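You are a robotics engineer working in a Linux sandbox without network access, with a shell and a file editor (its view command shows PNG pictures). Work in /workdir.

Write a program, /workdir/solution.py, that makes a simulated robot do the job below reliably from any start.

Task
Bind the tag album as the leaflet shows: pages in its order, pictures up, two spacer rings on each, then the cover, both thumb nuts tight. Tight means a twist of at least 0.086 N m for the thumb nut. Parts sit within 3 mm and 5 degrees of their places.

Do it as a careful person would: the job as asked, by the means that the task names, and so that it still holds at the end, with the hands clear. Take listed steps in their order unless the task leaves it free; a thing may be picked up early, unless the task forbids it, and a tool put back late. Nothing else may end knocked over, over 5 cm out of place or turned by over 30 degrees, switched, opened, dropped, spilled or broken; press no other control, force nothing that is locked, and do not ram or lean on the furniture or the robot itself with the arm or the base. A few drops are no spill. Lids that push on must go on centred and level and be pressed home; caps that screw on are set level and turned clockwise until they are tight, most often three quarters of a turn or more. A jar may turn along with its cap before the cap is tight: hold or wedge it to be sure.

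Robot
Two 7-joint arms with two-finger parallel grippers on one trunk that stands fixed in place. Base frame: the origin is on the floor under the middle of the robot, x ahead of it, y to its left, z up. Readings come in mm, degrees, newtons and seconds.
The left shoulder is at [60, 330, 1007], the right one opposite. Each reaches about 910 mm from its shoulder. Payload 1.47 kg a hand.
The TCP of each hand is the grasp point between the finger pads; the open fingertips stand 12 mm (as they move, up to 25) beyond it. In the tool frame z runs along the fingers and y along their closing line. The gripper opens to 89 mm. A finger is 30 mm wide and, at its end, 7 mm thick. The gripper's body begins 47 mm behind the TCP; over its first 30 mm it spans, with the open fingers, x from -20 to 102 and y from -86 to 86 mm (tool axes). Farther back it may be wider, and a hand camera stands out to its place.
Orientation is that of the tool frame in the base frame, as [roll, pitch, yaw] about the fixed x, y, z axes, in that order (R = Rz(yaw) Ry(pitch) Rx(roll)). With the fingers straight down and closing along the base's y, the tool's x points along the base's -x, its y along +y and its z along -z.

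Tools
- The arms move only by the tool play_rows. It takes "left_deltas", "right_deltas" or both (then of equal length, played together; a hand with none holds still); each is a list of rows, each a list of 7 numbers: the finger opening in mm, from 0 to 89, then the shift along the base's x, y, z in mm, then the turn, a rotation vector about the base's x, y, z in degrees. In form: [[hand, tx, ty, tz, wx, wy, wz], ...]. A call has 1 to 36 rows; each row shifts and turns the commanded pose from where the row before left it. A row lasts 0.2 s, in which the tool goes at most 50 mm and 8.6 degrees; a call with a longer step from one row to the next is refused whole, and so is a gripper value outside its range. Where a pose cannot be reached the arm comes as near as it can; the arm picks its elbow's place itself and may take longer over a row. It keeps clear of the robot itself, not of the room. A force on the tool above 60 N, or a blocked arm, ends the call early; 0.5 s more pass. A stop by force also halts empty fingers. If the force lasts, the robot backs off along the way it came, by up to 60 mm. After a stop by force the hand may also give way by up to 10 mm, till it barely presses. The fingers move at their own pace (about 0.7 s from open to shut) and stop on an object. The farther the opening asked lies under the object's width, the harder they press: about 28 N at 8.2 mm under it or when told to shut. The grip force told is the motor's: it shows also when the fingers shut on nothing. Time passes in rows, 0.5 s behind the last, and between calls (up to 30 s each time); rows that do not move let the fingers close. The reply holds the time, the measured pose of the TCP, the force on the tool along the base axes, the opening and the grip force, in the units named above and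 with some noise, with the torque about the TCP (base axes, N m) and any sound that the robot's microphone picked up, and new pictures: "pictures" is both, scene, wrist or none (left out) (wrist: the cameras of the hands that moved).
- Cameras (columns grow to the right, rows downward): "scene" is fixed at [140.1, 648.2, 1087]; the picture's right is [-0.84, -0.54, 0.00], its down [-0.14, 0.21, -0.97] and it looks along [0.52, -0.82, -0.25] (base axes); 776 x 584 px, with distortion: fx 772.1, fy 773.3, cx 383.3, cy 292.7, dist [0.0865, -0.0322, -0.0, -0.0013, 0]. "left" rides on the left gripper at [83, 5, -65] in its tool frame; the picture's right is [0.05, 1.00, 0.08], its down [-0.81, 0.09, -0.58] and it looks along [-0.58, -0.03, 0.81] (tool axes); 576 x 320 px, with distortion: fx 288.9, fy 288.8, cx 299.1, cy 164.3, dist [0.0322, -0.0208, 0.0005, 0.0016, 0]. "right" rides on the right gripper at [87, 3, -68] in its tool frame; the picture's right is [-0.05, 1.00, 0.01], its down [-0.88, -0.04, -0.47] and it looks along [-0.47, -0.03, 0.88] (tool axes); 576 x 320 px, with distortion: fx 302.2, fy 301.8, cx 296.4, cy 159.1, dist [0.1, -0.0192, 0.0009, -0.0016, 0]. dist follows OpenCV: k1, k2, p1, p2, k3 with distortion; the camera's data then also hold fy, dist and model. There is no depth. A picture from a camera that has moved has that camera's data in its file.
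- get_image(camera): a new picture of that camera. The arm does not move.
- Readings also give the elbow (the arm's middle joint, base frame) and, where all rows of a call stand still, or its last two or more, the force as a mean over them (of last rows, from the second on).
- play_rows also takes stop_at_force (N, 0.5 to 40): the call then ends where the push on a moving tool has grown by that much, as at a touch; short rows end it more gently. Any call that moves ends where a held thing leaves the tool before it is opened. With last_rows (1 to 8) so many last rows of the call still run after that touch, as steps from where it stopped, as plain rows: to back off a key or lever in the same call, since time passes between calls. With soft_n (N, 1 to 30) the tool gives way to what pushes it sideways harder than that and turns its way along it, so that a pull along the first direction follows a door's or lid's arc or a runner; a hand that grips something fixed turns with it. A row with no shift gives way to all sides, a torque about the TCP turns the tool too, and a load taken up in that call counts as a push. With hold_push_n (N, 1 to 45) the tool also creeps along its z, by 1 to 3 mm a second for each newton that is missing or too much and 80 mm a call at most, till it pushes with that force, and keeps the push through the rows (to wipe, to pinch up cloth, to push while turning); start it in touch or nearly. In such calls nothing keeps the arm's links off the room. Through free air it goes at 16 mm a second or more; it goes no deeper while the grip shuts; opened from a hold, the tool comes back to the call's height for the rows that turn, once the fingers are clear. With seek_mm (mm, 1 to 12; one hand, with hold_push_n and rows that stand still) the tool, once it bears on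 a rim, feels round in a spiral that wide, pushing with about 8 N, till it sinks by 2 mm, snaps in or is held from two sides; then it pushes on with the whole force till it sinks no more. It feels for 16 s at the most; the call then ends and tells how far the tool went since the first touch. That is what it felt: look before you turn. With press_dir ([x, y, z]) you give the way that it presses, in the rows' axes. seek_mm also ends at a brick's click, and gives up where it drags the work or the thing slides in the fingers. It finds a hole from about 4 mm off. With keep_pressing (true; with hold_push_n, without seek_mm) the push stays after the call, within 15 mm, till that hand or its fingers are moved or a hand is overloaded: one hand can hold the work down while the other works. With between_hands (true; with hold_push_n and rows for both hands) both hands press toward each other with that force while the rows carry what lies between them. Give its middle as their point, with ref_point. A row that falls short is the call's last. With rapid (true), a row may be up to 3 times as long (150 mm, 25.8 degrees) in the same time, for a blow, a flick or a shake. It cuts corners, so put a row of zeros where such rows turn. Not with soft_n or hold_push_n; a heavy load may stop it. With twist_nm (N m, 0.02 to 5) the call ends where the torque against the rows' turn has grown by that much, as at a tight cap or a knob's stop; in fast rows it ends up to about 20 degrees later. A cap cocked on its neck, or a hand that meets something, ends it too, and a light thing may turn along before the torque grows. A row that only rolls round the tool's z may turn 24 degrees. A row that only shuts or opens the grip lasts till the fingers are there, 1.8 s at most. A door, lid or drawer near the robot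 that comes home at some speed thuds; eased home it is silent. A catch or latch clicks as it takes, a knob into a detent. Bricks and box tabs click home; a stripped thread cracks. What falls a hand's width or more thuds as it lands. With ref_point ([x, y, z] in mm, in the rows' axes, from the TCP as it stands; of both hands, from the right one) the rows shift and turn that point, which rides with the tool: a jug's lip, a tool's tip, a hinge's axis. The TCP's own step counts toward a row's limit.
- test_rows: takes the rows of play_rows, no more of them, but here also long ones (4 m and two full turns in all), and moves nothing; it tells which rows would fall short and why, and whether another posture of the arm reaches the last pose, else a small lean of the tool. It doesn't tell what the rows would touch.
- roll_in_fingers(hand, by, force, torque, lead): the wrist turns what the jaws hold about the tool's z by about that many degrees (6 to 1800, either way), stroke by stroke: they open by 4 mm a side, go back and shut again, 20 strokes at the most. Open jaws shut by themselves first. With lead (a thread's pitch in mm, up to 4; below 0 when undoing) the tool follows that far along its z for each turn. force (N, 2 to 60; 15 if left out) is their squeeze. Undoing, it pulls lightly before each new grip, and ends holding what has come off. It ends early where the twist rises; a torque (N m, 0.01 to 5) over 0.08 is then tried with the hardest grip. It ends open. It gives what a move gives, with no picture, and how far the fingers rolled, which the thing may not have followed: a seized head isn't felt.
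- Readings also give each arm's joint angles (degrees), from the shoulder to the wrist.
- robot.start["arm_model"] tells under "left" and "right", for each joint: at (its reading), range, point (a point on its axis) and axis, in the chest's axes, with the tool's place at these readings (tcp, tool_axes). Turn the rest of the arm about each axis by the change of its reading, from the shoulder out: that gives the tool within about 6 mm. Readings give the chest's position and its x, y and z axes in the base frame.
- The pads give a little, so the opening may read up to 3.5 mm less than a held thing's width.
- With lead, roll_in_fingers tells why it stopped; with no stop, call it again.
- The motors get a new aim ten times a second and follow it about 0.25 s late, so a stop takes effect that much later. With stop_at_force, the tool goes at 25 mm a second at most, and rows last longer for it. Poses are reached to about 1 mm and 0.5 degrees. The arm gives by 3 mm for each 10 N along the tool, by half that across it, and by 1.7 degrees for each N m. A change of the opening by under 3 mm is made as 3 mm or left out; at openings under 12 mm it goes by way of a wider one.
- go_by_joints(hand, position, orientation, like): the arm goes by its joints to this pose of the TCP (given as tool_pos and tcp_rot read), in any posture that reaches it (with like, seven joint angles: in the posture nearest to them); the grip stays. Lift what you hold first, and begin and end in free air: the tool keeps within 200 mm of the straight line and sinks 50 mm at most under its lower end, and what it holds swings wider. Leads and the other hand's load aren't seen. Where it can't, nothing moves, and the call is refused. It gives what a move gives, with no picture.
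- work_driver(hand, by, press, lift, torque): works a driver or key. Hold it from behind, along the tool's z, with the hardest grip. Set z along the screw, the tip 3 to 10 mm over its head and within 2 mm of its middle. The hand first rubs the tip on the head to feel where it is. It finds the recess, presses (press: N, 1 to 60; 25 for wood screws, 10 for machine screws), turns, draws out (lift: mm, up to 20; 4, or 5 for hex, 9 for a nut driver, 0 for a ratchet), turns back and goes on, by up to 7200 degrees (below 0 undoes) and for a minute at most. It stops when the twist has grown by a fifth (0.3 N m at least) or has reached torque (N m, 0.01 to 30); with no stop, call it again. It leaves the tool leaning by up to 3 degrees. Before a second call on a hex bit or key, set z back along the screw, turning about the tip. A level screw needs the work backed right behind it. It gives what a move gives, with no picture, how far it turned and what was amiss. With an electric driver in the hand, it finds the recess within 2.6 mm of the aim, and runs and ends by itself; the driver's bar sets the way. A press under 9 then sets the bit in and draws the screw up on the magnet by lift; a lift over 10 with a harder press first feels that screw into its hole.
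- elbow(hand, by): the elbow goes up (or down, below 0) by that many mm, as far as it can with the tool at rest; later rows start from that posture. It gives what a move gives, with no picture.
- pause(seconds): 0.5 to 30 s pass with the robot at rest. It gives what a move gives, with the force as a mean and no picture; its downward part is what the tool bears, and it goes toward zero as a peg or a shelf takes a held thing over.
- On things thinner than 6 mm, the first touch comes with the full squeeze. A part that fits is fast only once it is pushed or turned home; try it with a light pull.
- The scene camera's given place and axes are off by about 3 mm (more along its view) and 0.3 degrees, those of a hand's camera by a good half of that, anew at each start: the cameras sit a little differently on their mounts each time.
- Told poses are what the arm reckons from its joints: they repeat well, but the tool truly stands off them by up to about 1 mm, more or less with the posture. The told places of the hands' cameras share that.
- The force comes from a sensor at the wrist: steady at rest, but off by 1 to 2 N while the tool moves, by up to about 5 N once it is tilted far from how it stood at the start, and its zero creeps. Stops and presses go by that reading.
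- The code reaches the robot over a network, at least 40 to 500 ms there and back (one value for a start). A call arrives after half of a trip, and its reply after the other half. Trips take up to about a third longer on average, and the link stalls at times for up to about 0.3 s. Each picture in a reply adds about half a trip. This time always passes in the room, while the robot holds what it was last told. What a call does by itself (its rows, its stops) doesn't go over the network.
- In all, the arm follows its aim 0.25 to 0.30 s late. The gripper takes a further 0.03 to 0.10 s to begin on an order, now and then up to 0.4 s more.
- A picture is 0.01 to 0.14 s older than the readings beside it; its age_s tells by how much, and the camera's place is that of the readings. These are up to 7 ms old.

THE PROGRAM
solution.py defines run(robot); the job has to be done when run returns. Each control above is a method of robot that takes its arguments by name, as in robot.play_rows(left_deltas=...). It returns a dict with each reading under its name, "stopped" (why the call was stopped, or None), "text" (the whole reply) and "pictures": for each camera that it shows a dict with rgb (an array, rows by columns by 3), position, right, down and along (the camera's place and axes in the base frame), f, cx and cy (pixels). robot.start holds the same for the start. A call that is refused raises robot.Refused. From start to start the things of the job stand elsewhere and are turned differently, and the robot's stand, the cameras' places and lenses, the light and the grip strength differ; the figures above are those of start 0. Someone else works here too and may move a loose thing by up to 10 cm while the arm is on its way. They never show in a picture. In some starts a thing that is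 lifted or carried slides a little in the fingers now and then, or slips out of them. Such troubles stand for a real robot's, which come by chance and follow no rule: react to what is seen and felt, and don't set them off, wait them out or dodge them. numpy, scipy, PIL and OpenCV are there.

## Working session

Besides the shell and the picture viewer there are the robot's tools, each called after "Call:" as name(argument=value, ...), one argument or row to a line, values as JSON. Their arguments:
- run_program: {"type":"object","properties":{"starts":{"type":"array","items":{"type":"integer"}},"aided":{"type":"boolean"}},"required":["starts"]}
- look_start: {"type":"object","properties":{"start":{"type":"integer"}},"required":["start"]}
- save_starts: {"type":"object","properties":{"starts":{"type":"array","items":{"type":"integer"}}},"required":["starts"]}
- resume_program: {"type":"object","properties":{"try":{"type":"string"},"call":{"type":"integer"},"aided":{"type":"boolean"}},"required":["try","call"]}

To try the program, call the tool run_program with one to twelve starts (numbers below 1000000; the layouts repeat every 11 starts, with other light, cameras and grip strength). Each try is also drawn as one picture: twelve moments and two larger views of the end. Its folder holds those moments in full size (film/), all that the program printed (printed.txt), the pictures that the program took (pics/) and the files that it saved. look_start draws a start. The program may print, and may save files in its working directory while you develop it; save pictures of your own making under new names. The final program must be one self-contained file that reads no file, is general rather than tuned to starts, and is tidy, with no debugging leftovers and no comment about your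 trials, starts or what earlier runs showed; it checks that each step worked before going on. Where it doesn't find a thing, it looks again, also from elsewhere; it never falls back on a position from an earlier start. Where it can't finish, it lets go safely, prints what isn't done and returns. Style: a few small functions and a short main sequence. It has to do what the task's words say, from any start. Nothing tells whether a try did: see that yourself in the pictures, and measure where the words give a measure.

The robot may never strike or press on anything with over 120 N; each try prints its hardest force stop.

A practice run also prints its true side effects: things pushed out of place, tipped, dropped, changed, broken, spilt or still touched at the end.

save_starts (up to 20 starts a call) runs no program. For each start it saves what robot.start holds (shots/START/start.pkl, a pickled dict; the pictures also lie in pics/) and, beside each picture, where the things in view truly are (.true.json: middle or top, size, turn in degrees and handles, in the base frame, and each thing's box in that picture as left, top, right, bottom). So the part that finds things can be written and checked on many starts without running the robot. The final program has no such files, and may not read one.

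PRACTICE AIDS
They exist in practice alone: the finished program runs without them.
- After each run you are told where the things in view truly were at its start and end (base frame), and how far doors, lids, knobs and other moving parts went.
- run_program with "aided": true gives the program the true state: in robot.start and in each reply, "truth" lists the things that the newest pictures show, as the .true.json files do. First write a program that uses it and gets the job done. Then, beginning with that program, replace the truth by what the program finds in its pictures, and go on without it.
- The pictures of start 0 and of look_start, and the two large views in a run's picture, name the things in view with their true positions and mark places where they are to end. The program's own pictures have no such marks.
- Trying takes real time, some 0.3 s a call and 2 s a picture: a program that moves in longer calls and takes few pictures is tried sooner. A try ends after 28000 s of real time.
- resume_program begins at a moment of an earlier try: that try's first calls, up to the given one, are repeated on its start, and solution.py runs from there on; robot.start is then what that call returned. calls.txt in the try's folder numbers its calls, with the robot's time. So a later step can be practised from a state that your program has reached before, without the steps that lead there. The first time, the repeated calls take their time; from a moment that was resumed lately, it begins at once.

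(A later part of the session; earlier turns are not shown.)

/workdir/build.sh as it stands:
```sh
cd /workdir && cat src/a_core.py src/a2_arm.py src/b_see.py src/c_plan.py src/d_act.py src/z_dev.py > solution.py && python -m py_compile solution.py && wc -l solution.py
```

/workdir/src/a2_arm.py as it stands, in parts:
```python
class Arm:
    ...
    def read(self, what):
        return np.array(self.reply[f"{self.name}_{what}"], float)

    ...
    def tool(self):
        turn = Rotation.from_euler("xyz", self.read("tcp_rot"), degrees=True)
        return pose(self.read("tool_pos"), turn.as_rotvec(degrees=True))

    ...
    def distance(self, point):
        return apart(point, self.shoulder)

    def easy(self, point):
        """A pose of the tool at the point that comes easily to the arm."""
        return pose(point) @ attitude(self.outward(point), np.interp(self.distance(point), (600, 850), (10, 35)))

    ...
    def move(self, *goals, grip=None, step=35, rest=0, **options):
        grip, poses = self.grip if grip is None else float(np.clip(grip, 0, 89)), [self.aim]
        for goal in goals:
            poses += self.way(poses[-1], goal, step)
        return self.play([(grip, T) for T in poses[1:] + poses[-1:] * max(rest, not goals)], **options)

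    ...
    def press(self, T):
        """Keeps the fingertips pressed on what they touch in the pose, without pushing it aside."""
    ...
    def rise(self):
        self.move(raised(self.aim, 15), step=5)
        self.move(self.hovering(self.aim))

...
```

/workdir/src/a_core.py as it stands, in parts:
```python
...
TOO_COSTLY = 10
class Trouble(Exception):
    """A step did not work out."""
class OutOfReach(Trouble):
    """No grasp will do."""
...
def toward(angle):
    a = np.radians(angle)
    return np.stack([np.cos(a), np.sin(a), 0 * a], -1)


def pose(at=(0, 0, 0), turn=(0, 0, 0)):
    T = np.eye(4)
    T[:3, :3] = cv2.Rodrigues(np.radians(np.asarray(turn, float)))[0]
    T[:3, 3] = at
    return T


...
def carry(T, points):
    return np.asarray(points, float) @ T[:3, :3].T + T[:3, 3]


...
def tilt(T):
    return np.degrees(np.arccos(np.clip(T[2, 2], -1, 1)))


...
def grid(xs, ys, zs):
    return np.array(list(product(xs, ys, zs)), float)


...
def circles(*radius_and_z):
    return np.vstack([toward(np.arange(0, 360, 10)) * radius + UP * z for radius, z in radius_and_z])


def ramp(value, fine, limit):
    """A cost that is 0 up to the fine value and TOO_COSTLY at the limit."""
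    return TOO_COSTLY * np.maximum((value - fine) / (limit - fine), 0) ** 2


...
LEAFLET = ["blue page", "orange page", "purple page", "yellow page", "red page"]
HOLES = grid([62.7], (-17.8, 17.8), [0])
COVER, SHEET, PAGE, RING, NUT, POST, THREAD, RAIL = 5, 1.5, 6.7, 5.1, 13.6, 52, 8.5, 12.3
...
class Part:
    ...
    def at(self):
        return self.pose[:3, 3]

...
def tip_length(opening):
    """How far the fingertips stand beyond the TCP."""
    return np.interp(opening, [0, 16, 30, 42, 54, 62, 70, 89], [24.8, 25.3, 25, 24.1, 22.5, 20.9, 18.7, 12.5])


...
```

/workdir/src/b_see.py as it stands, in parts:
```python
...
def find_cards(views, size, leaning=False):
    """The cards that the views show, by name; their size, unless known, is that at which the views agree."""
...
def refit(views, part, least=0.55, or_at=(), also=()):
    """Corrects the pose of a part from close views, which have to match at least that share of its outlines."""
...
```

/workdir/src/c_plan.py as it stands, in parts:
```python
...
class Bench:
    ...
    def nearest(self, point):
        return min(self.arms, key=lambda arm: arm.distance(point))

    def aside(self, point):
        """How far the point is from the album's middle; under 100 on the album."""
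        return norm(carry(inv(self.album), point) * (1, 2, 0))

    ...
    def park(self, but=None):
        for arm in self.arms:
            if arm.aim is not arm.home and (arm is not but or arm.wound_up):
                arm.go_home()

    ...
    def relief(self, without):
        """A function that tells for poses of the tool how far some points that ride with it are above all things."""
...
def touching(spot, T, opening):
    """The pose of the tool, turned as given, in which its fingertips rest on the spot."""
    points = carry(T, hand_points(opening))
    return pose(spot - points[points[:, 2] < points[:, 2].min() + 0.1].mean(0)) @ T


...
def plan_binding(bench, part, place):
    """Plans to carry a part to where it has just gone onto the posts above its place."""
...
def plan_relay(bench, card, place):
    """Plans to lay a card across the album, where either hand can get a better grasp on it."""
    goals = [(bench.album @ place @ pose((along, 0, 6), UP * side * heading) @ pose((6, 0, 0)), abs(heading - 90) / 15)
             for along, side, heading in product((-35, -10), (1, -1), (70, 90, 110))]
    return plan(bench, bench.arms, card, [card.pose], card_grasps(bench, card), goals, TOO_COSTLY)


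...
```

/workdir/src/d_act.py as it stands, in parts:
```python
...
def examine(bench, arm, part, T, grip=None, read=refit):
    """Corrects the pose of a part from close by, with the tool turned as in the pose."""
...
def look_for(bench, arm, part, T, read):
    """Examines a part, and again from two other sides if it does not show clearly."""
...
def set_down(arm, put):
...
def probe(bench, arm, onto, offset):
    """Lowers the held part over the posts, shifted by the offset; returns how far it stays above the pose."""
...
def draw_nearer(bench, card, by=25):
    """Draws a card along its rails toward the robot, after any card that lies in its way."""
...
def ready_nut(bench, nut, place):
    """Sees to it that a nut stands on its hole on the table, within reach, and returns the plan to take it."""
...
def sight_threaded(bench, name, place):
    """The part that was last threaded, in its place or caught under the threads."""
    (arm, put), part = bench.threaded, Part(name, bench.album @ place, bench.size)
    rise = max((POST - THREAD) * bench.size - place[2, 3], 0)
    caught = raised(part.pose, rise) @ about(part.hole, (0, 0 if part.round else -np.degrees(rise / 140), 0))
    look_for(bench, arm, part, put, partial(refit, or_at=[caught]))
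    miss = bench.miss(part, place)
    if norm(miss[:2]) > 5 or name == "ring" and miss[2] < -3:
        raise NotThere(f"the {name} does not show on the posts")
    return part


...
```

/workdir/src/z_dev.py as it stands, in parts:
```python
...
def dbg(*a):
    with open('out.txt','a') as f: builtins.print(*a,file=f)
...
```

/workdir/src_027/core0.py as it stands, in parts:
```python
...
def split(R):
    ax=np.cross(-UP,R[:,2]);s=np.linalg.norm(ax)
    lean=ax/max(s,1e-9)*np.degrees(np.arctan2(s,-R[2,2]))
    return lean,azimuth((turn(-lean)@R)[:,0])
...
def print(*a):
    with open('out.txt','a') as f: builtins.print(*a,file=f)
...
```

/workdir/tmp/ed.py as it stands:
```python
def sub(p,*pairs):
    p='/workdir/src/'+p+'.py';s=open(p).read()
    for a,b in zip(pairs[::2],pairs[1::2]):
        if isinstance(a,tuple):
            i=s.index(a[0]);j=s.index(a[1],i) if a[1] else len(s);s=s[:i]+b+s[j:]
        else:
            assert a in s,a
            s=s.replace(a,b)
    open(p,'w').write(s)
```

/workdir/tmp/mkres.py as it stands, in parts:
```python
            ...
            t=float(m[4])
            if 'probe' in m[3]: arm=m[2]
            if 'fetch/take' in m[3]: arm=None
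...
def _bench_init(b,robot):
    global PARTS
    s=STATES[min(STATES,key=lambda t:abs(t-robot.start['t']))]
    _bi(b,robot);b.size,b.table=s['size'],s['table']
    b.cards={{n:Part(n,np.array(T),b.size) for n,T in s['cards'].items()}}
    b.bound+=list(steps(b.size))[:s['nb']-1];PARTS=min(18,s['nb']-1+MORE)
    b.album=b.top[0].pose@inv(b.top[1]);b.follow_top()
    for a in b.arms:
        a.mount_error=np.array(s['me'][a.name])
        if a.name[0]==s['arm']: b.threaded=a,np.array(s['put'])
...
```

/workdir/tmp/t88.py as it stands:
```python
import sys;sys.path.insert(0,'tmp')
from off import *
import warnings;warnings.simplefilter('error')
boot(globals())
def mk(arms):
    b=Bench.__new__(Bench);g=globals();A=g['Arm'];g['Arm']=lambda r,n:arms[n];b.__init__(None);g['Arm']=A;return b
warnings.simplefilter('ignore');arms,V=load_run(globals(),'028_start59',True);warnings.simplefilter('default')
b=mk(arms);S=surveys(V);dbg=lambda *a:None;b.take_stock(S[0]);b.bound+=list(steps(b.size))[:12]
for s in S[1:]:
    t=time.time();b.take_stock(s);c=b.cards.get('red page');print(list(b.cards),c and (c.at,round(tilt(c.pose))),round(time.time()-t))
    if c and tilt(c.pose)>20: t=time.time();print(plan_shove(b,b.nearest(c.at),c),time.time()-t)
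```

```bash
cd /workdir/tmp; cat > e90.py <<'EOF'
from ed import sub
sub('a_core','TOO_COSTLY = 10\n','TOO_COSTLY = 10\nPRESSING = dict(hold_push_n=6, press_dir=[0, 0, -1], keep_pressing=True)\n')
sub('a2_arm','''        spot, push = self.tool[:3, 3], dict(hold_push_n=6, press_dir=[0, 0, -1], keep_pressing=True)
        self.move(rest=6, **push)''','''        spot = self.tool[:3, 3]
        self.move(rest=6, **PRESSING)''','step=3, rest=3, **push)','step=3, rest=3, **PRESSING)')
sub('c_plan',
'''        cards = find_cards(views, self.size)
''','''        cards = find_cards(views, self.size)
        if self.size and {*LEAFLET, "front cover"} - {*cards, *dict(self.bound)}:
            cards = {**find_cards(views, self.size, leaning=True), **cards}
''',
'''        self.wanted, self.duds = np.zeros(3), []''','''        self.wanted, self.duds, self.handled = np.zeros(3), [], set()''',
'''    def miss(self, part, place):''','''    def on_rails(self, card):
        return abs(card.at[2] - self.table - RAIL) < 4 and tilt(card.pose) < 4

    def miss(self, part, place):''',
('def card_grasps(bench, card):','        sink = depth'),'''def card_grasps(card):
    """Poses of the tool in the card's frame that pinch its long edges, with their costs."""
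    tip, depths = tip_length(card.width), {7.5: 0, 4.5: 1, card.edge - 2: 7}
    attitudes = product((0, 180), range(-20, 41, 5), (-7, 0, 7))
    for along, (heading, pitch, roll), depth in product(range(-48, 43, 6), attitudes, depths):
''',
'pose((along, 0, edge)) @','pose((along, 0, card.edge)) @',
'card_grasps(bench, part)','card_grasps(part)','card_grasps(bench, card)','card_grasps(card)',
'''TOO_COSTLY * (1 if abs(part.at[2] - bench.table - RAIL) < 4 else 2)''','''TOO_COSTLY * (1 if bench.on_rails(part) else 2)''',
'''    return min(hooks, key=lambda hook: hook[0])[1]

''','''    cost, T = min(hooks, key=lambda hook: hook[0])
    if cost > 5 * TOO_COSTLY:
        raise OutOfReach(f"there is no room behind the {card.name}")
    return T


def plan_shove(bench, arm, card):
    """The direction in which a card that is slid aside finds the most room."""
    gap, footprint = bench.relief(card), carry(card.pose, grid(range(-80, 81, 20), range(-45, 46, 15), [0]))

    def cost(way):
        places = [pose((*(point + way * by)[:2], bench.table)) for point in footprint for by in (15, 30, 45, 60)]
        goal = card.at + 50 * way
        inside = cv2.pointPolygonTest(bench.extent, tuple(goal[:2]), True)
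        heights = -gap(np.array(places), np.zeros((1, 3)))
        return heights.mean() + ramp(arm.distance(goal), 650, 900) + ramp(inside, 20, -40)

    return min(toward(np.arange(0, 360, 15)), key=cost)

''')
sub('d_act',
'''        refit(views[-1:], part)
''','''        rim = circles((2.8 * part.size, part.edge - 0.6))
        refit(views[-1:], part, also=[(rim + hole * part.size, None) for hole in HOLES])
''',
'''def take(bench, arm, part, pick):
''','''def take(bench, arm, part, pick):
    bench.handled.add(part.name)
''',
('''    for offset in (0, *circles((1.1, 0))[::6], *circles((2.1, 0))[3::6]):''','''    arm.move(rest=4, hold_push_n=8'''),'''    if beside < -2:
        bench.threaded = None
        raise Trouble("the nut does not meet its post")
    for offset in (0, *circles((1.1, 0))[::6], *circles((2.1, 0))[3::6]):
        if probe(bench, arm, onto, offset) < beside - 0.7:
            break
''',
('def ready_card(bench, card, place):','def ready_nut('),'''def shove(bench, card, by=35):
    """Slides a card that no grasp fits aside, with the fingertips pressed on its face."""
    arm = bench.nearest(card.at)
    spot, way = carry(card.pose, (-15, 0, card.body[:, 2].max())), plan_shove(bench, arm, card)
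    dbg('SHOVE', card.name, card.at, way)
    bench.park(but=arm)
    arm.move(grip=0)
    arm.press(touching(spot, arm.easy(spot), 0))
    arm.move(pose(by * way) @ arm.aim, step=2, **PRESSING)
    arm.rise()
    short = [pose(share * by * way) @ card.pose for share in (0.5, 0)]
    card.pose = pose(by * way) @ card.pose
    look_for(bench, arm, card, arm.aim, partial(refit, or_at=short))


def make_handier(bench, card, place):
    """Lays a card across the album if it can be taken at all, else draws it nearer or shoves it aside."""
    with suppress(OutOfReach):
        arm, pick, put = plan_relay(bench, card, place)
        dbg('NUTMOVE relay')
        take(bench, arm, card, pick)
        set_down(arm, put)
        return examine(bench, arm, card, put)
    if bench.on_rails(card):
        with suppress(OutOfReach):
            return draw_nearer(bench, card)
    return shove(bench, card)


def ready_card(bench, card, place):
    """Sees to it that a card lies where a hand can take it to the posts, and returns the plan for that."""
    if card.name in bench.handled:
        arm = bench.nearest(card.at)
        look_for(bench, arm, card, arm.easy(card.at), refit)
    for _ in range(7):
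        with suppress(OutOfReach):
            return plan_binding(bench, card, place)
        make_handier(bench, card, place)
    raise Trouble(f"the {card.name} stays out of reach")


''')
EOF
python e90.py && cd .. && sh build.sh && timeout 500 python tmp/t88.py 2>&1 | tail -20; grep -c . runs/028_start59/calls.txt; grep -n "TROUBLE" runs/028_start59/out.txt
```

```text
1467 solution.py
    if os.path.exists(f): exec(compile(open(f).read(),f,'exec'),g)
ResourceWarning: unclosed file <_io.TextIOWrapper name='/workdir/src/b_see.py' mode='r' encoding='UTF-8'>
Exception ignored in: <_io.FileIO name='/workdir/src/c_plan.py' mode='rb' closefd=True>
Traceback (most recent call last):
  File "/workdir/tmp/off.py", line 9, in boot
    if os.path.exists(f): exec(compile(open(f).read(),f,'exec'),g)
ResourceWarning: unclosed file <_io.TextIOWrapper name='/workdir/src/c_plan.py' mode='r' encoding='UTF-8'>
Exception ignored in: <_io.FileIO name='/workdir/src/d_act.py' mode='rb' closefd=True>
Traceback (most recent call last):
  File "/workdir/tmp/off.py", line 9, in boot
    if os.path.exists(f): exec(compile(open(f).read(),f,'exec'),g)
ResourceWarning: unclosed file <_io.TextIOWrapper name='/workdir/src/d_act.py' mode='r' encoding='UTF-8'>
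['front cover', 'yellow page', 'red page'] (array([676.66, -64.07, 744.59]), 1) 7
['front cover', 'yellow page', 'red page'] (array([680.1 , -64.63, 743.61]), 27) 9
[-0.97  0.26  0.  ] 0.10619425773620605
['front cover', 'yellow page', 'red page'] (array([680.67, -64.44, 743.94]), 27) 8
[-0.97  0.26  0.  ] 0.05432581901550293
['front cover', 'yellow page', 'red page'] (array([678.12, -64.88, 737.81]), 1) 6
['front cover', 'yellow page', 'red page'] (array([680.45, -64.68, 743.94]), 27) 8
[-0.97  0.26  0.  ] 0.056137800216674805
516
589:TROUBLE the red page is not in the hand 
659:TROUBLE something is in the way beside the red page 
711:TROUBLE no red page is in sight 
758:TROUBLE no red page is in sight 
816:TROUBLE something is in the way of the right hand 
869:TROUBLE no red page is in sight 
```

```bash
cd /workdir; sed -n '583,660p' runs/028_start59/out.txt | grep -v "survey/look" | cut -c1-200 | head -50; sed -n '346,351p' runs/028_start59/calls.txt | cut -c1-120
```

```text
  346 l aim_at_posts/study/look/play t 773.6 rt 0.9 p [654.1, 9.5, 845.0] F [0.5, 0.3, -0.5] -0.09 w 53.5 17.8 J [-14, 49, 46, 92, -10, 36, -64] 
  347 l aim_at_posts/study/look/play t 775.9 rt 1.8 p [599.6, -29.0, 844.3] F [0.3, -0.1, -0.4] -0.07 w 53.5 17.5 J [-12, 44, 48, 102, -10, 29, -59] 
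refit red page 0.99 [ 0.26 -0.5  -0.58] [ 0.56  0.25 -0.14] [119] [601.96 -51.91 823.74]
refit yellow page 1.0 [ 0.16 -0.39  0.09] [-0.05 -0.23  0.09] [118, 119] [733.18 -73.14 767.63]
posts 0.5144468395915253 [-0.45  0.03 -0.05] [730.5  -10.56 794.9 ] 92.26360960498886 [-0.28 -0.21]
  348 l thread/probe/settle/play t 777.9 rt 3.6 p [730.9, -49.0, 833.0] F [0.2, -0.3, -0.7] -0.06 w 43.9 0.1 J [5, 67, 40, 53, -13, 51, -64] STOP row 6 (left hand): the held thing left the tool; the c
TROUBLE the red page is not in the hand 
 t in (0, *offsets)):
           ~~~~~^^^^^^^^^^^^^^^^^^^^^^^^^^
  File "solution.py", line 1064, in probe
    arm.settle(above @ inv(arm.hold), carry(above, part.hole))
    ~~~~~~~~~~^^^^^^^^^^^^^^^^^^^^^^^^^^^^^^^^^^^^^^^^^^^^^^^^
  File "solution.py", line 354, in settle
    self.move(*self.route(raised(goal, 4)))
    ~~~~~~~~~^^^^^^^^^^^^^^^^^^^^^^^^^^^^^^
  File "solution.py", line 320, in move
    return self.play([(grip, T) for T in poses[1:] + poses[-1:] * max(rest, not goals)], **options)
           ~~~~~~~~~^^^^^^^^^^^^^^^^^^^^^^^^^^^^^^^^^^^^^^^^^^^^^^^^^^^^^^^^^^^^^^^^^^^^^^^^^^^^^^^
  File "solution.py", line 1396, in _play2
    h=lean_and_heading(s.aim)[1];r=_play(s,path,**k)
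                                   ~~~~~^^^^^^^^^^^^
  File "solution.py", line 306, in play
    raise Trouble(f"the {lost.name} is not in the hand")
<run_path>.Trouble: the red page is not in the hand

  349 l work/let_go/release/play t 779.2 rt 0.6 p [731.2, -49.0, 832.8] F [0.4, 0.2, -0.4] -0.08 w 53.1 0.0 J [5, 67, 40, 53, -13, 50, -64] 
  350 l let_go/release/rise/play t 780.6 rt 0.7 p [731.1, -48.9, 849.0] F [0.3, 0.1, -0.6] -0.07 w 53.1 0.1 J [5, 66, 40, 52, -12, 52, -64] 
  351 l let_go/release/rise/play t 781.4 rt 0.4 p [730.9, -48.7, 848.4] F [0.1, 0.3, -0.6] -0.06 w 53.1 0.0 J [5, 66, 40, 52, -12, 52, -64] 
  352 l let_go/park/go_home/play t 785.8 rt 1.9 p [519.6, 480.1, 1008.6] F [0.4, 0.4, -0.4] -0.02 w 53.1 0.2 J [-40, -6, 20, 119, 7, 58, -24] 
  353 l work/let_go/park/go_home t 787.1 rt 0.6 p [520.6, 480.2, 1007.2] F [0.2, 0.4, -0.7] 0.0 w 53.1 0.1 J [-22, -5, 2, 119, 4, 57, -22] 
  366 l work/survey/go_home/play t 816.6 rt 1.6 p [520.2, 479.9, 1007.3] F [0.2, 0.0, -0.4] -0.01 w 88.8 0.0 J [-12, -6, -8, 119, 3, 57, -21] 
  367 l work/survey/go_home t 817.5 rt 0.4 p [520.2, 479.9, 1007.4] F [0.3, 0.0, -0.5] 0.0 w 88.8 0.1 J [-12, -6, -8, 119, 3, 57, -21] 
  380 r work/survey/go_home/play t 847.2 rt 1.7 p [520.4, -479.5, 1007.5] F [0.2, 1.0, -0.4] -0.04 w 88.8 0.0 J [-8, -6, -11, 119, 2, 57, -20] 
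  381 r work/survey/go_home t 848.3 rt 0.5 p [520.3, -480.0, 1006.9] F [0.2, 1.2, -0.4] -0.04 w 88.8 0.1 J [-17, -6, -2, 119, 4, 57, -21] 
stock 1.0076895389473048 729.4034749347215 {'front cover': array([ 786.86, -363.68,  741.46]), 'yellow page': array([736.48, -71.64, 767.93]), 'red page': array([676.66, -64.07, 744.59])} 2 [array([75
plan red page [677. -64. 745.] right 70.7 [20.4 48.1  2.2  2.4] G [32.  0. 23.] [20. -0.] 180 post [ -2. 101. 120.] [-18.  97. 117.] gap -30.0 10.9 tilt 7
plan red page [677. -64. 745.] right 22.8 [20.4  0.2  2.2  0. ] G [32.  0. 23.] [20. -0.] 180 post [ -2. 101. 120.] [114.  42.  27.] gap -30.0 9.9 tilt 0
HOOK (np.float64(1360.0), array([ 15., -35.,  29.]))
study [-0.5  0.6  1. ] [-0.8   0.15  1.  ] 6.481371610933051
  382 r examine/study/look/play t 860.0 rt 5.2 p [670.9, -55.9, 833.3] F [0.2, 1.0, -0.6] -0.07 w 44.9 0.1 J [20, 35, 6, 99, -32, 27, 51] 
  383 r examine/study/look/play t 862.4 rt 1.4 p [631.4, 20.6, 833.2] F [0.3, 1.0, -0.2] -0.08 w 44.9 0.1 J [29, 36, 6, 97, -34, 31, 60] 
refit red page 1.0 [ 4.09 -0.27 -0.97] [-27.71   0.34  -0.07] [144, 145] [680.76 -64.34 743.62]
  384 r draw_nearer/reach/settle/play t 864.6 rt 1.1 p [698.9, -48.8, 804.7] F [0.2, 1.2, -0.7] -0.13 w 44.9 0.2 J [51, 47, -34, 94, -102, 5, 137] 
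  385 r draw_nearer/reach/settle/play t 865.8 rt 0.6 p [698.7, -48.9, 800.0] F [0.3, 0.7, -0.7] -0.08 w 44.9 0.1 J [50, 48, -33, 94, -103, 6, 138] 
settle [-0.26 -0.4   0.74] [ 0.24 -0.01  0.08]
  386 r draw_nearer/reach/settle/play t 867.3 rt 0.7 p [698.0, -49.8, 801.0] F [0.6, 0.8, -0.5] -0.1 w 44.9 0.0 J [50, 47, -33, 94, -106, 6, 140] 
settle [ 0.44  0.5  -0.26] [-0.49  0.09  0.13]
  387 r draw_nearer/reach/settle/play t 868.5 rt 0.6 p [698.8, -50.0, 801.1] F [0.5, 1.0, -0.6] -0.13 w 44.9 0.0 J [50, 47, -33, 93, -105, 5, 139] 
settle [-0.35  0.71 -0.35] [ 0.24 -0.01 -0.32]
  388 r draw_nearer/reach/settle/play t 869.7 rt 0.7 p [698.3, -48.7, 800.3] F [0.1, 0.9, -0.7] -0.11 w 44.9 0.1 J [50, 48, -33, 94, -103, 6, 138] 
346 773.6 s play_rows
347 775.9 s play_rows
348 777.9 s play_rows
349 779.2 s play_rows
350 780.6 s play_rows
351 781.4 s play_rows
```

```bash
cd /workdir; python tmp/mkres.py 1 028_start59:349
```

```text
1467 solution.py
028_start59 779.2 13 l
```

Call:
resume_program(
  try="028_start59",
  call=349,
)

```text
start 59: the program ran to its end; ended at 879 s after 47 calls; force stops 0; side effects: none; picture: runs/029_start59/film.png
truly, at the start (base frame, mm): blue page middle [761.0, 217.0, 745.0], turned -83.0 degrees; spacer ring middle [609.0, -104.0, 749.0], turned -108.0 degrees; spacer ring middle [618.0, -67.0, 749.0], turned 96.0 degrees; orange page middle [605.0, -278.0, 745.0], turned 92.0 degrees; spacer ring middle [626.0, -28.0, 749.0], turned -108.0 degrees; spacer ring middle [634.0, 7.0, 749.0], turned 90.0 degrees; purple page middle [690.0, -305.0, 745.0], turned 93.0 degrees; spacer ring middle [558.0, -132.0, 749.0], turned 89.0 degrees; spacer ring middle [567.0, -94.0, 749.0], turned -111.0 degrees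; yellow page middle [665.0, 236.0, 745.0], turned 100.0 degrees; spacer ring middle [576.0, -57.0, 749.0], turned -90.0 degrees; spacer ring middle [584.0, -19.0, 749.0], turned -84.0 degrees; red page middle [580.0, 261.0, 745.0], turned 87.0 degrees; spacer ring middle [594.0, 18.0, 749.0], turned -97.0 degrees; spacer ring middle [602.0, 56.0, 749.0], turned 67.0 degrees; front cover middle [786.0, -364.0, 744.0], turned -125.0 degrees
truly, at the end (base frame, mm): blue page middle [733.0, -72.0, 751.0], turned -88.0 degrees; spacer ring middle [713.0, -10.0, 759.0], turned -160.0 degrees; orange page middle [734.0, -73.0, 758.0], turned -88.0 degrees; purple page middle [734.0, -73.0, 764.0], turned -88.0 degrees; spacer ring middle [558.0, -132.0, 749.0], turned 89.0 degrees; spacer ring middle [567.0, -94.0, 749.0], turned -111.0 degrees; yellow page middle [736.0, -72.0, 771.0], turned -86.0 degrees; spacer ring middle [713.0, -10.0, 772.0], turned -134.0 degrees; spacer ring middle [749.0, -8.0, 772.0], turned -139.0 degrees; red page middle [679.0, -65.0, 746.0], turned -90.0 degrees; spacer ring middle [713.0, -10.0, 765.0], turned -137.0 degrees; front cover middle [786.0, -364.0, 744.0], turned -125.0 degrees; thumb nut middle [753.0, 71.0, 738.0], turned 127.0 degrees; thumb nut middle [550.0, 72.0, 738.0], turned 99.0 degrees; page rest middle [686.0, -311.0, 736.0], turned -106.0 degrees; page rest middle [668.0, 233.0, 736.0], turned -102.0 degrees
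The album is bound.
```

```bash
cd /workdir; grep -v "survey/look" runs/029_start59/out.txt | cut -c1-220 | tail -28
```

```text
  1 l work/let_go/release/play t 780.6 rt 0.8 p [731.2, -49.1, 832.8] F [0.3, -0.3, -0.2] -0.07 w 62.0 0.1 J [5, 67, 40, 53, -13, 50, -64] 
  2 l let_go/release/rise/play t 782.0 rt 0.9 p [731.0, -48.8, 848.8] F [0.2, 0.1, -0.7] -0.06 w 62.0 0.1 J [5, 66, 40, 53, -12, 52, -64] 
  3 l let_go/release/rise/play t 782.9 rt 0.6 p [730.9, -48.8, 848.3] F [0.1, 0.2, -0.5] -0.06 w 62.0 0.0 J [5, 66, 40, 53, -12, 52, -64] 
  4 r work/let_go/release/play t 784.1 rt 0.7 p [520.2, -479.8, 1007.0] F [0.4, 0.8, -0.7] -0.03 w 69.3 0.0 J [-15, -6, -4, 119, 4, 57, -21] 
  5 r let_go/release/rise/play t 785.5 rt 0.9 p [520.1, -479.8, 1022.4] F [0.6, 1.1, -0.7] -0.04 w 69.3 0.0 J [-15, -6, -4, 117, 3, 60, -21] 
  6 r let_go/release/rise/play t 786.4 rt 0.5 p [520.3, -479.8, 1022.2] F [0.5, 1.0, -0.8] -0.04 w 69.3 0.0 J [-15, -6, -4, 117, 3, 60, -21] 
  7 l let_go/park/go_home/play t 790.8 rt 2.7 p [520.0, 479.5, 1008.5] F [0.6, 0.0, -0.4] -0.01 w 62.0 0.0 J [-40, -6, 20, 119, 6, 58, -23] 
  8 l work/let_go/park/go_home t 792.1 rt 1.2 p [520.2, 480.1, 1006.9] F [0.2, -0.1, -0.6] 0.0 w 62.0 0.2 J [-19, -5, 0, 119, 4, 57, -21] 
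  9 r let_go/park/go_home/play t 792.9 rt 0.5 p [520.2, -480.3, 1007.7] F [0.5, 1.0, -0.8] -0.04 w 69.3 0.1 J [-15, -6, -4, 119, 4, 57, -21] 
  10 r work/let_go/park/go_home t 793.8 rt 0.5 p [520.0, -480.1, 1007.2] F [0.4, 0.9, -0.7] -0.04 w 69.3 0.1 J [-15, -6, -4, 119, 4, 57, -21] 
  23 l work/survey/go_home/play t 823.5 rt 2.2 p [519.1, 480.4, 1007.6] F [0.1, -0.2, -0.2] 0.0 w 88.8 0.1 J [-12, -6, -7, 119, 3, 57, -21] 
  24 l work/survey/go_home t 824.5 rt 0.6 p [519.4, 480.1, 1007.3] F [0.1, 0.0, -0.5] -0.01 w 88.8 0.1 J [-12, -6, -7, 119, 3, 57, -21] 
  37 r work/survey/go_home/play t 854.1 rt 1.8 p [519.2, -479.8, 1007.6] F [0.6, 1.4, -0.2] -0.04 w 88.8 0.1 J [-9, -6, -10, 119, 3, 57, -20] 
  38 r work/survey/go_home t 855.2 rt 0.5 p [520.0, -480.1, 1007.2] F [0.5, 1.4, -0.2] -0.05 w 88.8 0.0 J [-20, -6, 0, 119, 4, 57, -21] 
stock 1.0076895389473048 729.4034749347215 {'front cover': array([ 786.76, -363.88,  741.43]), 'yellow page': array([736.23, -71.46, 767.88]), 'red page': array([675.95, -64.3 , 747.29])} 2 [array([751.93,  70.97, 732.4 
study [-0.5 -0.6  1. ] [-0.5 -0.   1. ] 2.0067281972456072
  39 l examine/study/look/play t 867.0 rt 5.6 p [634.9, -36.5, 843.7] F [0.3, 0.2, -0.4] -0.07 w 60.1 0.1 J [10, 40, 21, 91, 20, 35, -79] 
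  40 l examine/study/look/play t 869.4 rt 1.9 p [725.7, -33.5, 843.9] F [0.1, 0.1, -0.3] -0.06 w 60.1 0.1 J [13, 58, 18, 58, 14, 50, -76] 
refit red page 1.0 [ 0.25 -1.7  -7.14] [-0.89 -0.38  1.33] [26, 27] [735.34 -73.23 767.5 ]
BOUND red page [-1.72  1.23 -6.72] [-0.89 -0.38  1.33]
  41 l let_go/release/play t 870.8 rt 0.7 p [725.7, -33.5, 843.9] F [0.3, 0.0, -0.5] -0.08 w 68.6 0.1 J [13, 58, 18, 58, 14, 50, -76] 
  42 l let_go/release/rise/play t 872.2 rt 0.8 p [725.6, -33.6, 859.2] F [0.4, -0.1, -0.4] -0.08 w 68.6 0.1 J [13, 57, 18, 58, 14, 52, -76] 
  43 l let_go/release/rise/play t 873.1 rt 0.4 p [725.5, -33.7, 858.8] F [0.3, 0.1, -0.3] -0.08 w 68.6 0.0 J [13, 57, 18, 58, 14, 52, -76] 
  44 l let_go/park/go_home/play t 877.6 rt 2.3 p [518.8, 482.0, 1007.2] F [0.1, -0.2, -0.4] 0.0 w 68.6 0.1 J [-11, -6, -8, 119, 3, 57, -21] 
  45 l let_go/park/go_home t 878.7 rt 0.5 p [519.9, 480.4, 1007.0] F [0.3, 0.3, -0.3] -0.02 w 68.6 0.0 J [-19, -6, -1, 119, 4, 57, -22] 
real 70.06116080284119 cpu 7.528756789
```

```bash
cd /workdir; python - <<'EOF'
import glob,re,numpy as np,collections
D=collections.defaultdict(list)
for f in glob.glob('runs/02[378]_*/out.txt'):
    for l in open(f):
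        m=re.match(r'BOUND (.*?) \[(.*?)\]',l)
        if m: D[('card' if m[1] not in('ring','nut') else m[1])+('Q' if '028' in f and m[1]=='nut' else '')].append(list(map(float,m[2].split())))
for k,v in D.items():
    v=np.array(v);print(k,len(v),np.percentile(v[:,2],[0,1,50,99,100]).round(1),np.percentile(np.hypot(v[:,0],v[:,1]),[50,99,100]).round(1))
EOF
```

```text
card 202 [-1.8 -1.4  0.3  4.5  5.1] [0.7 3.9 4.2]
ring 324 [-4.3 -1.7 -0.1 13.9 15.6] [0.6 1.6 1.8]
nut 23 [-2.  -1.9 -0.6  1.   1.2] [1.  2.6 2.8]
nutQ 22 [-2.6 -2.5 -0.4  1.1  1.1] [0.8 1.6 1.6]
```

```bash
cd /workdir/tmp; python - <<'EOF'
from ed import sub
sub('d_act','if norm(miss[:2]) > 5 or name == "ring" and miss[2] < -3:','if norm(miss[:2]) > 5 or miss[2] < -3.3:')
s=open('mkres.py').read().replace("if 'probe' in m[3]: arm=m[2]","if 'lower_home' in m[3] or 'seat_nut' in m[3]: arm=m[2]").replace("    b.album=b.top","    b.handled=set(LEAFLET);b.album=b.top")
open('mkres.py','w').write(s)
EOF
cd ..; python tmp/mkres.py 1 028_start59:349
```

```text
1467 solution.py
028_start59 779.2 13 None
```

Call:
resume_program(
  try="028_start59",
  call=349,
)

```text
start 59: the program ran to its end; ended at 973 s after 91 calls; force stops 0; side effects: none; picture: runs/030_start59/film.png
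truly, at the start (base frame, mm): blue page middle [761.0, 217.0, 745.0], turned -83.0 degrees; spacer ring middle [609.0, -104.0, 749.0], turned -108.0 degrees; spacer ring middle [618.0, -67.0, 749.0], turned 96.0 degrees; orange page middle [605.0, -278.0, 745.0], turned 92.0 degrees; spacer ring middle [626.0, -28.0, 749.0], turned -108.0 degrees; spacer ring middle [634.0, 7.0, 749.0], turned 90.0 degrees; purple page middle [690.0, -305.0, 745.0], turned 93.0 degrees; spacer ring middle [558.0, -132.0, 749.0], turned 89.0 degrees; spacer ring middle [567.0, -94.0, 749.0], turned -111.0 degrees; yellow page middle [665.0, 236.0, 745.0], turned 100.0 degrees; spacer ring middle [576.0, -57.0, 749.0], turned -90.0 degrees; spacer ring middle [584.0, -19.0, 749.0], turned -84.0 degrees; red page middle [580.0, 261.0, 745.0], turned 87.0 degrees; spacer ring middle [594.0, 18.0, 749.0], turned -97.0 degrees; spacer ring middle [602.0, 56.0, 749.0], turned 67.0 degrees; front cover middle [786.0, -364.0, 744.0], turned -125.0 degrees
truly, at the end (base frame, mm): blue page middle [733.0, -72.0, 751.0], turned -88.0 degrees; spacer ring middle [713.0, -10.0, 759.0], turned -160.0 degrees; orange page middle [733.0, -73.0, 757.0], turned -88.0 degrees; spacer ring middle [713.0, -10.0, 752.0], turned -144.0 degrees; purple page middle [733.0, -73.0, 764.0], turned -88.0 degrees; spacer ring middle [552.0, -130.0, 749.0], turned 89.0 degrees; spacer ring middle [561.0, -93.0, 749.0], turned -111.0 degrees; yellow page middle [735.0, -72.0, 771.0], turned -86.0 degrees; spacer ring middle [713.0, -10.0, 772.0], turned -134.0 degrees; spacer ring middle [749.0, -9.0, 772.0], turned -140.0 degrees; red page middle [734.0, -73.0, 778.0], turned -87.0 degrees; spacer ring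 middle [713.0, -10.0, 765.0], turned -137.0 degrees; front cover middle [786.0, -364.0, 744.0], turned -125.0 degrees; thumb nut middle [753.0, 71.0, 738.0], turned 127.0 degrees; thumb nut middle [550.0, 72.0, 738.0], turned 99.0 degrees; page rest middle [686.0, -311.0, 736.0], turned -106.0 degrees
The album is bound.
```

```bash
cd /workdir; sh build.sh; grep -v "survey/look" runs/030_start59/out.txt | sed -n '/^stock/,$p' | grep -v "^settle\|^study" | cut -c1-150 | sed 's/ rt [0-9.]*//; s/ J \[.*//' | head -48
```

```text
1467 solution.py
stock 1.0076895389473048 729.4034749347215 {'front cover': array([ 786.74, -363.78,  741.13]), 'yellow page': array([736.37, -71.49, 768.53]), 'red pa
  39 r examine/study/look/play t 868.0 p [682.7, -125.0, 833.9] F [0.2, 1.0, -0.5] -0.04 w 60.1 0.1
  40 r examine/study/look/play t 870.5 p [645.9, -40.4, 834.5] F [0.1, 1.1, -0.4] -0.04 w 60.1 0.1
refit red page 1.0 [-0.11 -0.44 -1.32] [-0.42  0.09  0.13] [26, 27] [681.2  -64.44 743.09]
plan red page [681. -64. 743.] right 21.5 [20.1  0.   1.4  0. ] G [-22.   2.  16.] [15.  7.] 2 post [188.   6.  96.] [49. 64. 84.] gap -20.6 4.1 tilt 
plan red page [681. -64. 743.] left 23.4 [21.1  0.2  2.   0. ] G [-0.  0. 23.] [30.  0.] 0 post [ -5.  91. 144.] [19. 55. 48.] gap -19.0 2.5 tilt 0
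SHOVE red page [681.2  -64.44 743.09] [-0.97  0.26  0.  ]
  41 r ready_card/make_handier/shove/play t 874.1 p [645.9, -40.4, 834.5] F [0.1, 0.9, -0.5] -0.04 w 0.0 16.0
  42 r make_handier/shove/press/play t 875.9 p [683.2, -77.5, 787.1] F [0.1, 0.9, -0.8] -0.04 w 0.0 15.6
  43 r make_handier/shove/press/play t 877.9 p [683.1, -77.3, 780.7] F [0.4, 1.0, -0.5] -0.04 w 0.0 16.1
  44 r make_handier/shove/press/play t 879.7 p [683.4, -77.2, 775.9] F [-3.9, -1.1, 7.0] -0.06 w 0.0 15.7
  45 r make_handier/shove/press/play t 881.1 p [683.4, -77.2, 775.9] F [-3.1, -0.7, 5.7] -0.06 w 0.0 15.6
  46 r make_handier/shove/press/play t 882.6 p [683.3, -77.3, 775.9] F [-2.3, -0.1, 6.1] -0.03 w 0.0 15.7
  47 r ready_card/make_handier/shove/play t 886.8 p [648.5, -68.9, 764.1] F [0.8, 0.5, 2.6] -0.07 w 0.0 16.0
  48 r make_handier/shove/rise/play t 888.2 p [648.7, -68.4, 778.0] F [0.3, 0.7, -0.9] -0.01 w 0.0 15.7
  49 r make_handier/shove/rise/play t 889.3 p [647.9, -68.9, 843.6] F [0.3, 1.1, -0.9] -0.06 w 0.0 16.1
  50 r examine/study/look/play t 891.8 p [662.2, -85.5, 843.6] F [0.6, 1.0, -0.9] -0.04 w 60.1 0.0
  51 r examine/study/look/play t 894.5 p [597.4, 19.4, 844.5] F [0.2, 1.1, -0.7] -0.05 w 60.1 0.0
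refit red page 1.0 [ 27.98 -11.07  -2.42] [11.73 -0.38 -3.6 ] [28, 29] [675.37 -66.45 740.67]
plan red page [675. -66. 741.] right 80.9 [71.3  0.   9.7  0. ] G [-46.   3.  23.] [10.  7.] 1 post [178.  21.  74.] [51. 65. 82.] gap -5.1 12.8 tilt 
plan red page [675. -66. 741.] left 26.0 [20.1  2.8  3.1  1.3] G [-37.   2.  19.] [20.  7.] 3 post [ -4.  85. 138.] [16. 64. 66.] gap -22.4 3.4 tilt 0
SHOVE red page [675.37 -66.45 740.67] [-0.97  0.26  0.  ]
  52 r ready_card/make_handier/shove/play t 898.3 p [597.4, 19.4, 844.6] F [0.1, 1.2, -0.6] -0.06 w 0.0 15.8
  53 r make_handier/shove/press/play t 900.4 p [677.9, -79.0, 783.0] F [0.5, 0.9, -0.4] -0.03 w 0.0 15.3
  54 r make_handier/shove/press/play t 902.4 p [677.5, -79.2, 777.4] F [0.4, 0.8, -0.4] -0.03 w 0.0 15.7
  55 r make_handier/shove/press/play t 904.2 p [677.8, -79.0, 774.2] F [-4.1, -0.8, 7.0] -0.05 w 0.0 15.6
  56 r make_handier/shove/press/play t 905.6 p [677.7, -79.0, 774.2] F [-2.3, 0.2, 6.0] -0.04 w 0.0 15.5
  57 r make_handier/shove/press/play t 907.0 p [677.7, -79.0, 774.2] F [-2.4, 0.2, 5.9] -0.06 w 0.0 16.1
  58 r ready_card/make_handier/shove/play t 911.3 p [642.9, -70.9, 763.8] F [1.5, -0.1, 3.0] -0.07 w 0.0 16.0
  59 r make_handier/shove/rise/play t 912.7 p [642.3, -70.6, 777.1] F [0.0, 1.1, -0.7] -0.06 w 0.0 15.4
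  60 r make_handier/shove/rise/play t 913.9 p [643.0, -70.8, 844.1] F [0.3, 1.1, -0.4] -0.05 w 0.0 15.9
  61 r examine/study/look/play t 916.4 p [639.9, -96.9, 843.9] F [0.3, 0.8, -0.4] -0.03 w 60.1 0.1
  62 r examine/study/look/play t 919.3 p [593.3, 18.9, 843.7] F [0.4, 0.8, -0.5] -0.03 w 60.1 0.1
refit red page 1.0 [30.71 -9.13 -1.  ] [1.81 0.02 0.5 ] [30, 31] [672.28 -66.52 739.67]
plan red page [672. -67. 740.] right 11.0 [2.  0.  8.9 0. ] G [-51.   0.  27.] [20. -0.] 0 post [163.  34.  99.] [28. 78. 87.] gap 1.8 19.2 tilt 0
  63 r examine/study/look/play t 924.5 p [664.8, -121.9, 849.4] F [0.0, 0.4, -0.7] -0.03 w 63.4 0.0
  64 r examine/study/look/play t 927.0 p [754.8, -108.5, 849.2] F [0.2, 0.7, -0.5] -0.03 w 63.4 0.1
refit red page 1.0 [0.52 0.43 0.6 ] [-0.95 -0.02 -0.1 ] [32, 33] [672.8  -66.09 740.27]
  65 r grasp/reach/settle/play t 928.9 p [662.9, -118.3, 783.5] F [0.3, 0.7, -0.4] -0.01 w 63.4 0.0
  66 r grasp/reach/settle/play t 930.2 p [662.5, -117.9, 778.8] F [0.1, 0.5, -0.5] -0.01 w 63.4 0.1
  67 r grasp/reach/settle/play t 931.6 p [663.3, -117.8, 779.9] F [0.1, 0.4, -0.7] -0.02 w 63.4 0.0
  68 r grasp/reach/feel/play t 934.4 p [663.5, -118.1, 764.3] F [0.2, 0.6, 0.0] -0.03 w 63.4 0.1
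  69 r fetch/take/grasp/play t 936.2 p [663.3, -117.9, 764.8] F [0.1, 0.6, -0.2] -0.03 w 53.1 19.8
  70 r bind/fetch/take/play t 937.7 p [663.0, -118.1, 779.5] F [0.1, 0.4, -0.7] -0.01 w 53.1 19.4
  71 r aim_at_posts/study/look/play t 940.6 p [668.3, -86.6, 843.3] F [0.0, 0.6, -0.4] -0.01 w 53.1 19.5
  72 r aim_at_posts/study/look/play t 943.1 p [617.2, -37.8, 842.8] F [0.0, 0.6, -0.6] -0.01 w 53.1 19.7
refit red page 1.0 [-0.27 -0.09  0.02] [-0.75  0.14  0.01] [35] [614.34  13.46 815.76]
refit yellow page 1.0 [ 0.01 -0.69 -0.53] [-0.9  -0.5  -0.07] [34, 35] [736.38 -72.18 767.99]
```

```bash
cd /workdir; cat tmp/t81.py; python tmp/t81.py 027 | cut -c1-200 | head -30
```

```text
"""last strokes of each tightening: torque after regrip > torque after stroke"""
import glob,re,sys
for f in sorted(glob.glob(f'runs/{sys.argv[1]}*/out.txt')):
    S=[]
    for l in open(f):
        m=re.match(r' +(\d+) (.) (\S+) t .* F \[([^\]]*)\] (\S+) w (\S+) (\S+) J \[([^\]]*)\] ?(STOP)?',l)
        if m and ('resists' in m[3] or 'idle' in m[3] or 'stroke' in m[3]): S.append(m)
        if l.startswith('TIGHT'):
            idle=[m[5] for m in S if 'idle' in m[3]]
            print(f.split('/')[1][4:],S[-1][1],S[-1][2],'idle',*idle,'|',''.join(('>' if 'stroke' in m[3] else '  ')+f'{float(m[5])*100:.0f}'+('*' if m[9] else '') for m in S[-12:]),'| grip',S[-1][7],l[5:60].strip());S=[]
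start26 585 l idle 0.05 0.04 |   8>9  8>11  8>12  10>10  12>6*  9>2* | grip 24.3 42:0.04@56 43:0.07@12 44
start26 714 l idle 0.1 0.01 |   4>8  6>8  4>27  5>22  3>6*  4>9* | grip 28.1 28:0.18@50 29:0.17@51 30
start33 643 l idle 0.08 0.04 |   5>10  3>9  3>11  7>17  1>5*  7>-3* | grip 24.8 30:0.18@27 31:0.12@2 32
start34 487 l idle 0.02 -0.02 |   0>1  -1>2  1>3  3>5  3>-6*  -10>-5* | grip 26.1 23:0.10@46 24:0.23@29 25
start34 596 l idle 0.02 -0.04 |   -1>1  -1>3  1>1  0>0  0>1*  1>-5* | grip 27.3 22:0.13@95 23:0.12@5 24
start35 647 l idle 0.03 -0.01 |   -1>1  -1>0  -2>2  -4>17*  -2>15  -1>-4* | grip 3.2 25:0.18@99 27
start35 706 l idle 0.02 -0.01 | >1*  2  -1  0>-4*  -1>14* | grip 24.4 0:0.11@54 1:0.13@11 2:0.14@99 3
start35 861 l idle 0.05 -0.05 |   -1>2  0>1  1>-1  -2>14  0>11*  3>12* | grip 26.4 1:0.15@11 23:0.16@99 24:0.13@99 25
start36 616 l idle 0.02 0.02 |   5>0  3>-1  5>1  7>5  7>-4*  11>-1* | grip 26.6 26:0.06@88 27:0.04@7 28
start36 727 l idle 0.04 0.0 |   5>-1  5>0  7>-5  6>-4  4>-2*  6>1* | grip 25.9 1:0.12@14 26:0.11@93 27:0.09@6 28
start37 554 l idle -0.04 -0.06 |   -2>-3  -1>1  -1>-2  2>-1  3>-8*  1>-5* | grip 21.3 17:0.10@0 36:0.04@22 37:0.06@10 38
start37 669 l idle -0.04 -0.02 |   -2>-5  -1>-5  -3>-4  -4>-2  -1>-5*  -1>-4* | grip 22.4 25:0.10@86 26:0.10@3 27
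start38 726 l idle -0.02 -0.04 | >-2  -5>-3  -3>-1  -5>-4  -4>-2  -3>1  -1 | grip 0.9 15
start38 848 l idle -0.01 -0.06 |   -3>3  -5>3  -5>4  -5>7  -6>2*  -5>-2* | grip 26.8 30:0.16@57 31:0.15@16 32
start38 980 l idle -0.02 -0.05 |   -2>-3  0>-3  -2>1  -3>-2  -3>0*  -4>0* | grip 24.6 34:0.12@77 35:0.13@78 36
start39 541 l idle 0.02 -0.02 |   1>2  0>2  0>4  2>8  4>-4*  4>-4* | grip 27.6 26:0.09@47 27:0.09@21 28
start39 650 l idle 0.0 -0.01 |   1>3  2>3  1>4  1>2  1>-3*  3>3* | grip 25.6 23:0.10@72 24:0.08@30 25
start40 620 l idle -0.02 0.03 |   5>4  6>11  10>1*  6>13  9>3*  4>3* | grip 23.3 30:0.04@1 32:0.05@0 33:0.10@4 34
start40 740 l idle -0.01 0.04 |   6>-3  6>-4  5>-3  6>-1  5>-3*  5>3* | grip 22.8 28:0.10@97 29:0.10@6 30
start41 661 l idle -0.07 -0.09 |   -7>-5  -6>-3  -5>-2  -4>-1  -5>2*  -8>-7* | grip 20.6 24:0.09@100 25:0.12@2 26
start41 772 l idle -0.03 -0.11 |   -5>-11  -7>-8  -7>-7  -9>13  -6>-7*  -6>-5* | grip 21.2 2:0.12@80 24:0.14@8 25:0.14@8 26
start42 534 l idle 0.03 0.03 |   5>7  4>4  6>5  5>2  6>-1*  8>2* | grip 24.6 36:0.08@51 37:0.06@7 38
start42 695 l idle 0.03 0.03 |   3>4  3>2  4>2  4>5  4>3*  1>0* | grip 25.8 27:0.10@17 28:0.13@9 29
start43 607 l idle -0.02 -0.07 |   -2>-6  -2>-5  -1>-5  -1>-1  1>-9*  1>-8* | grip 27.9 28:0.08@22 29:0.08@23 30
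start43 737 l idle -0.04 0.0 |   -1>-3  1>-4  -1>-3  2>-2  0>-3*  3>-1* | grip 27.9 27:0.11@97 28:0.08@3 29
```

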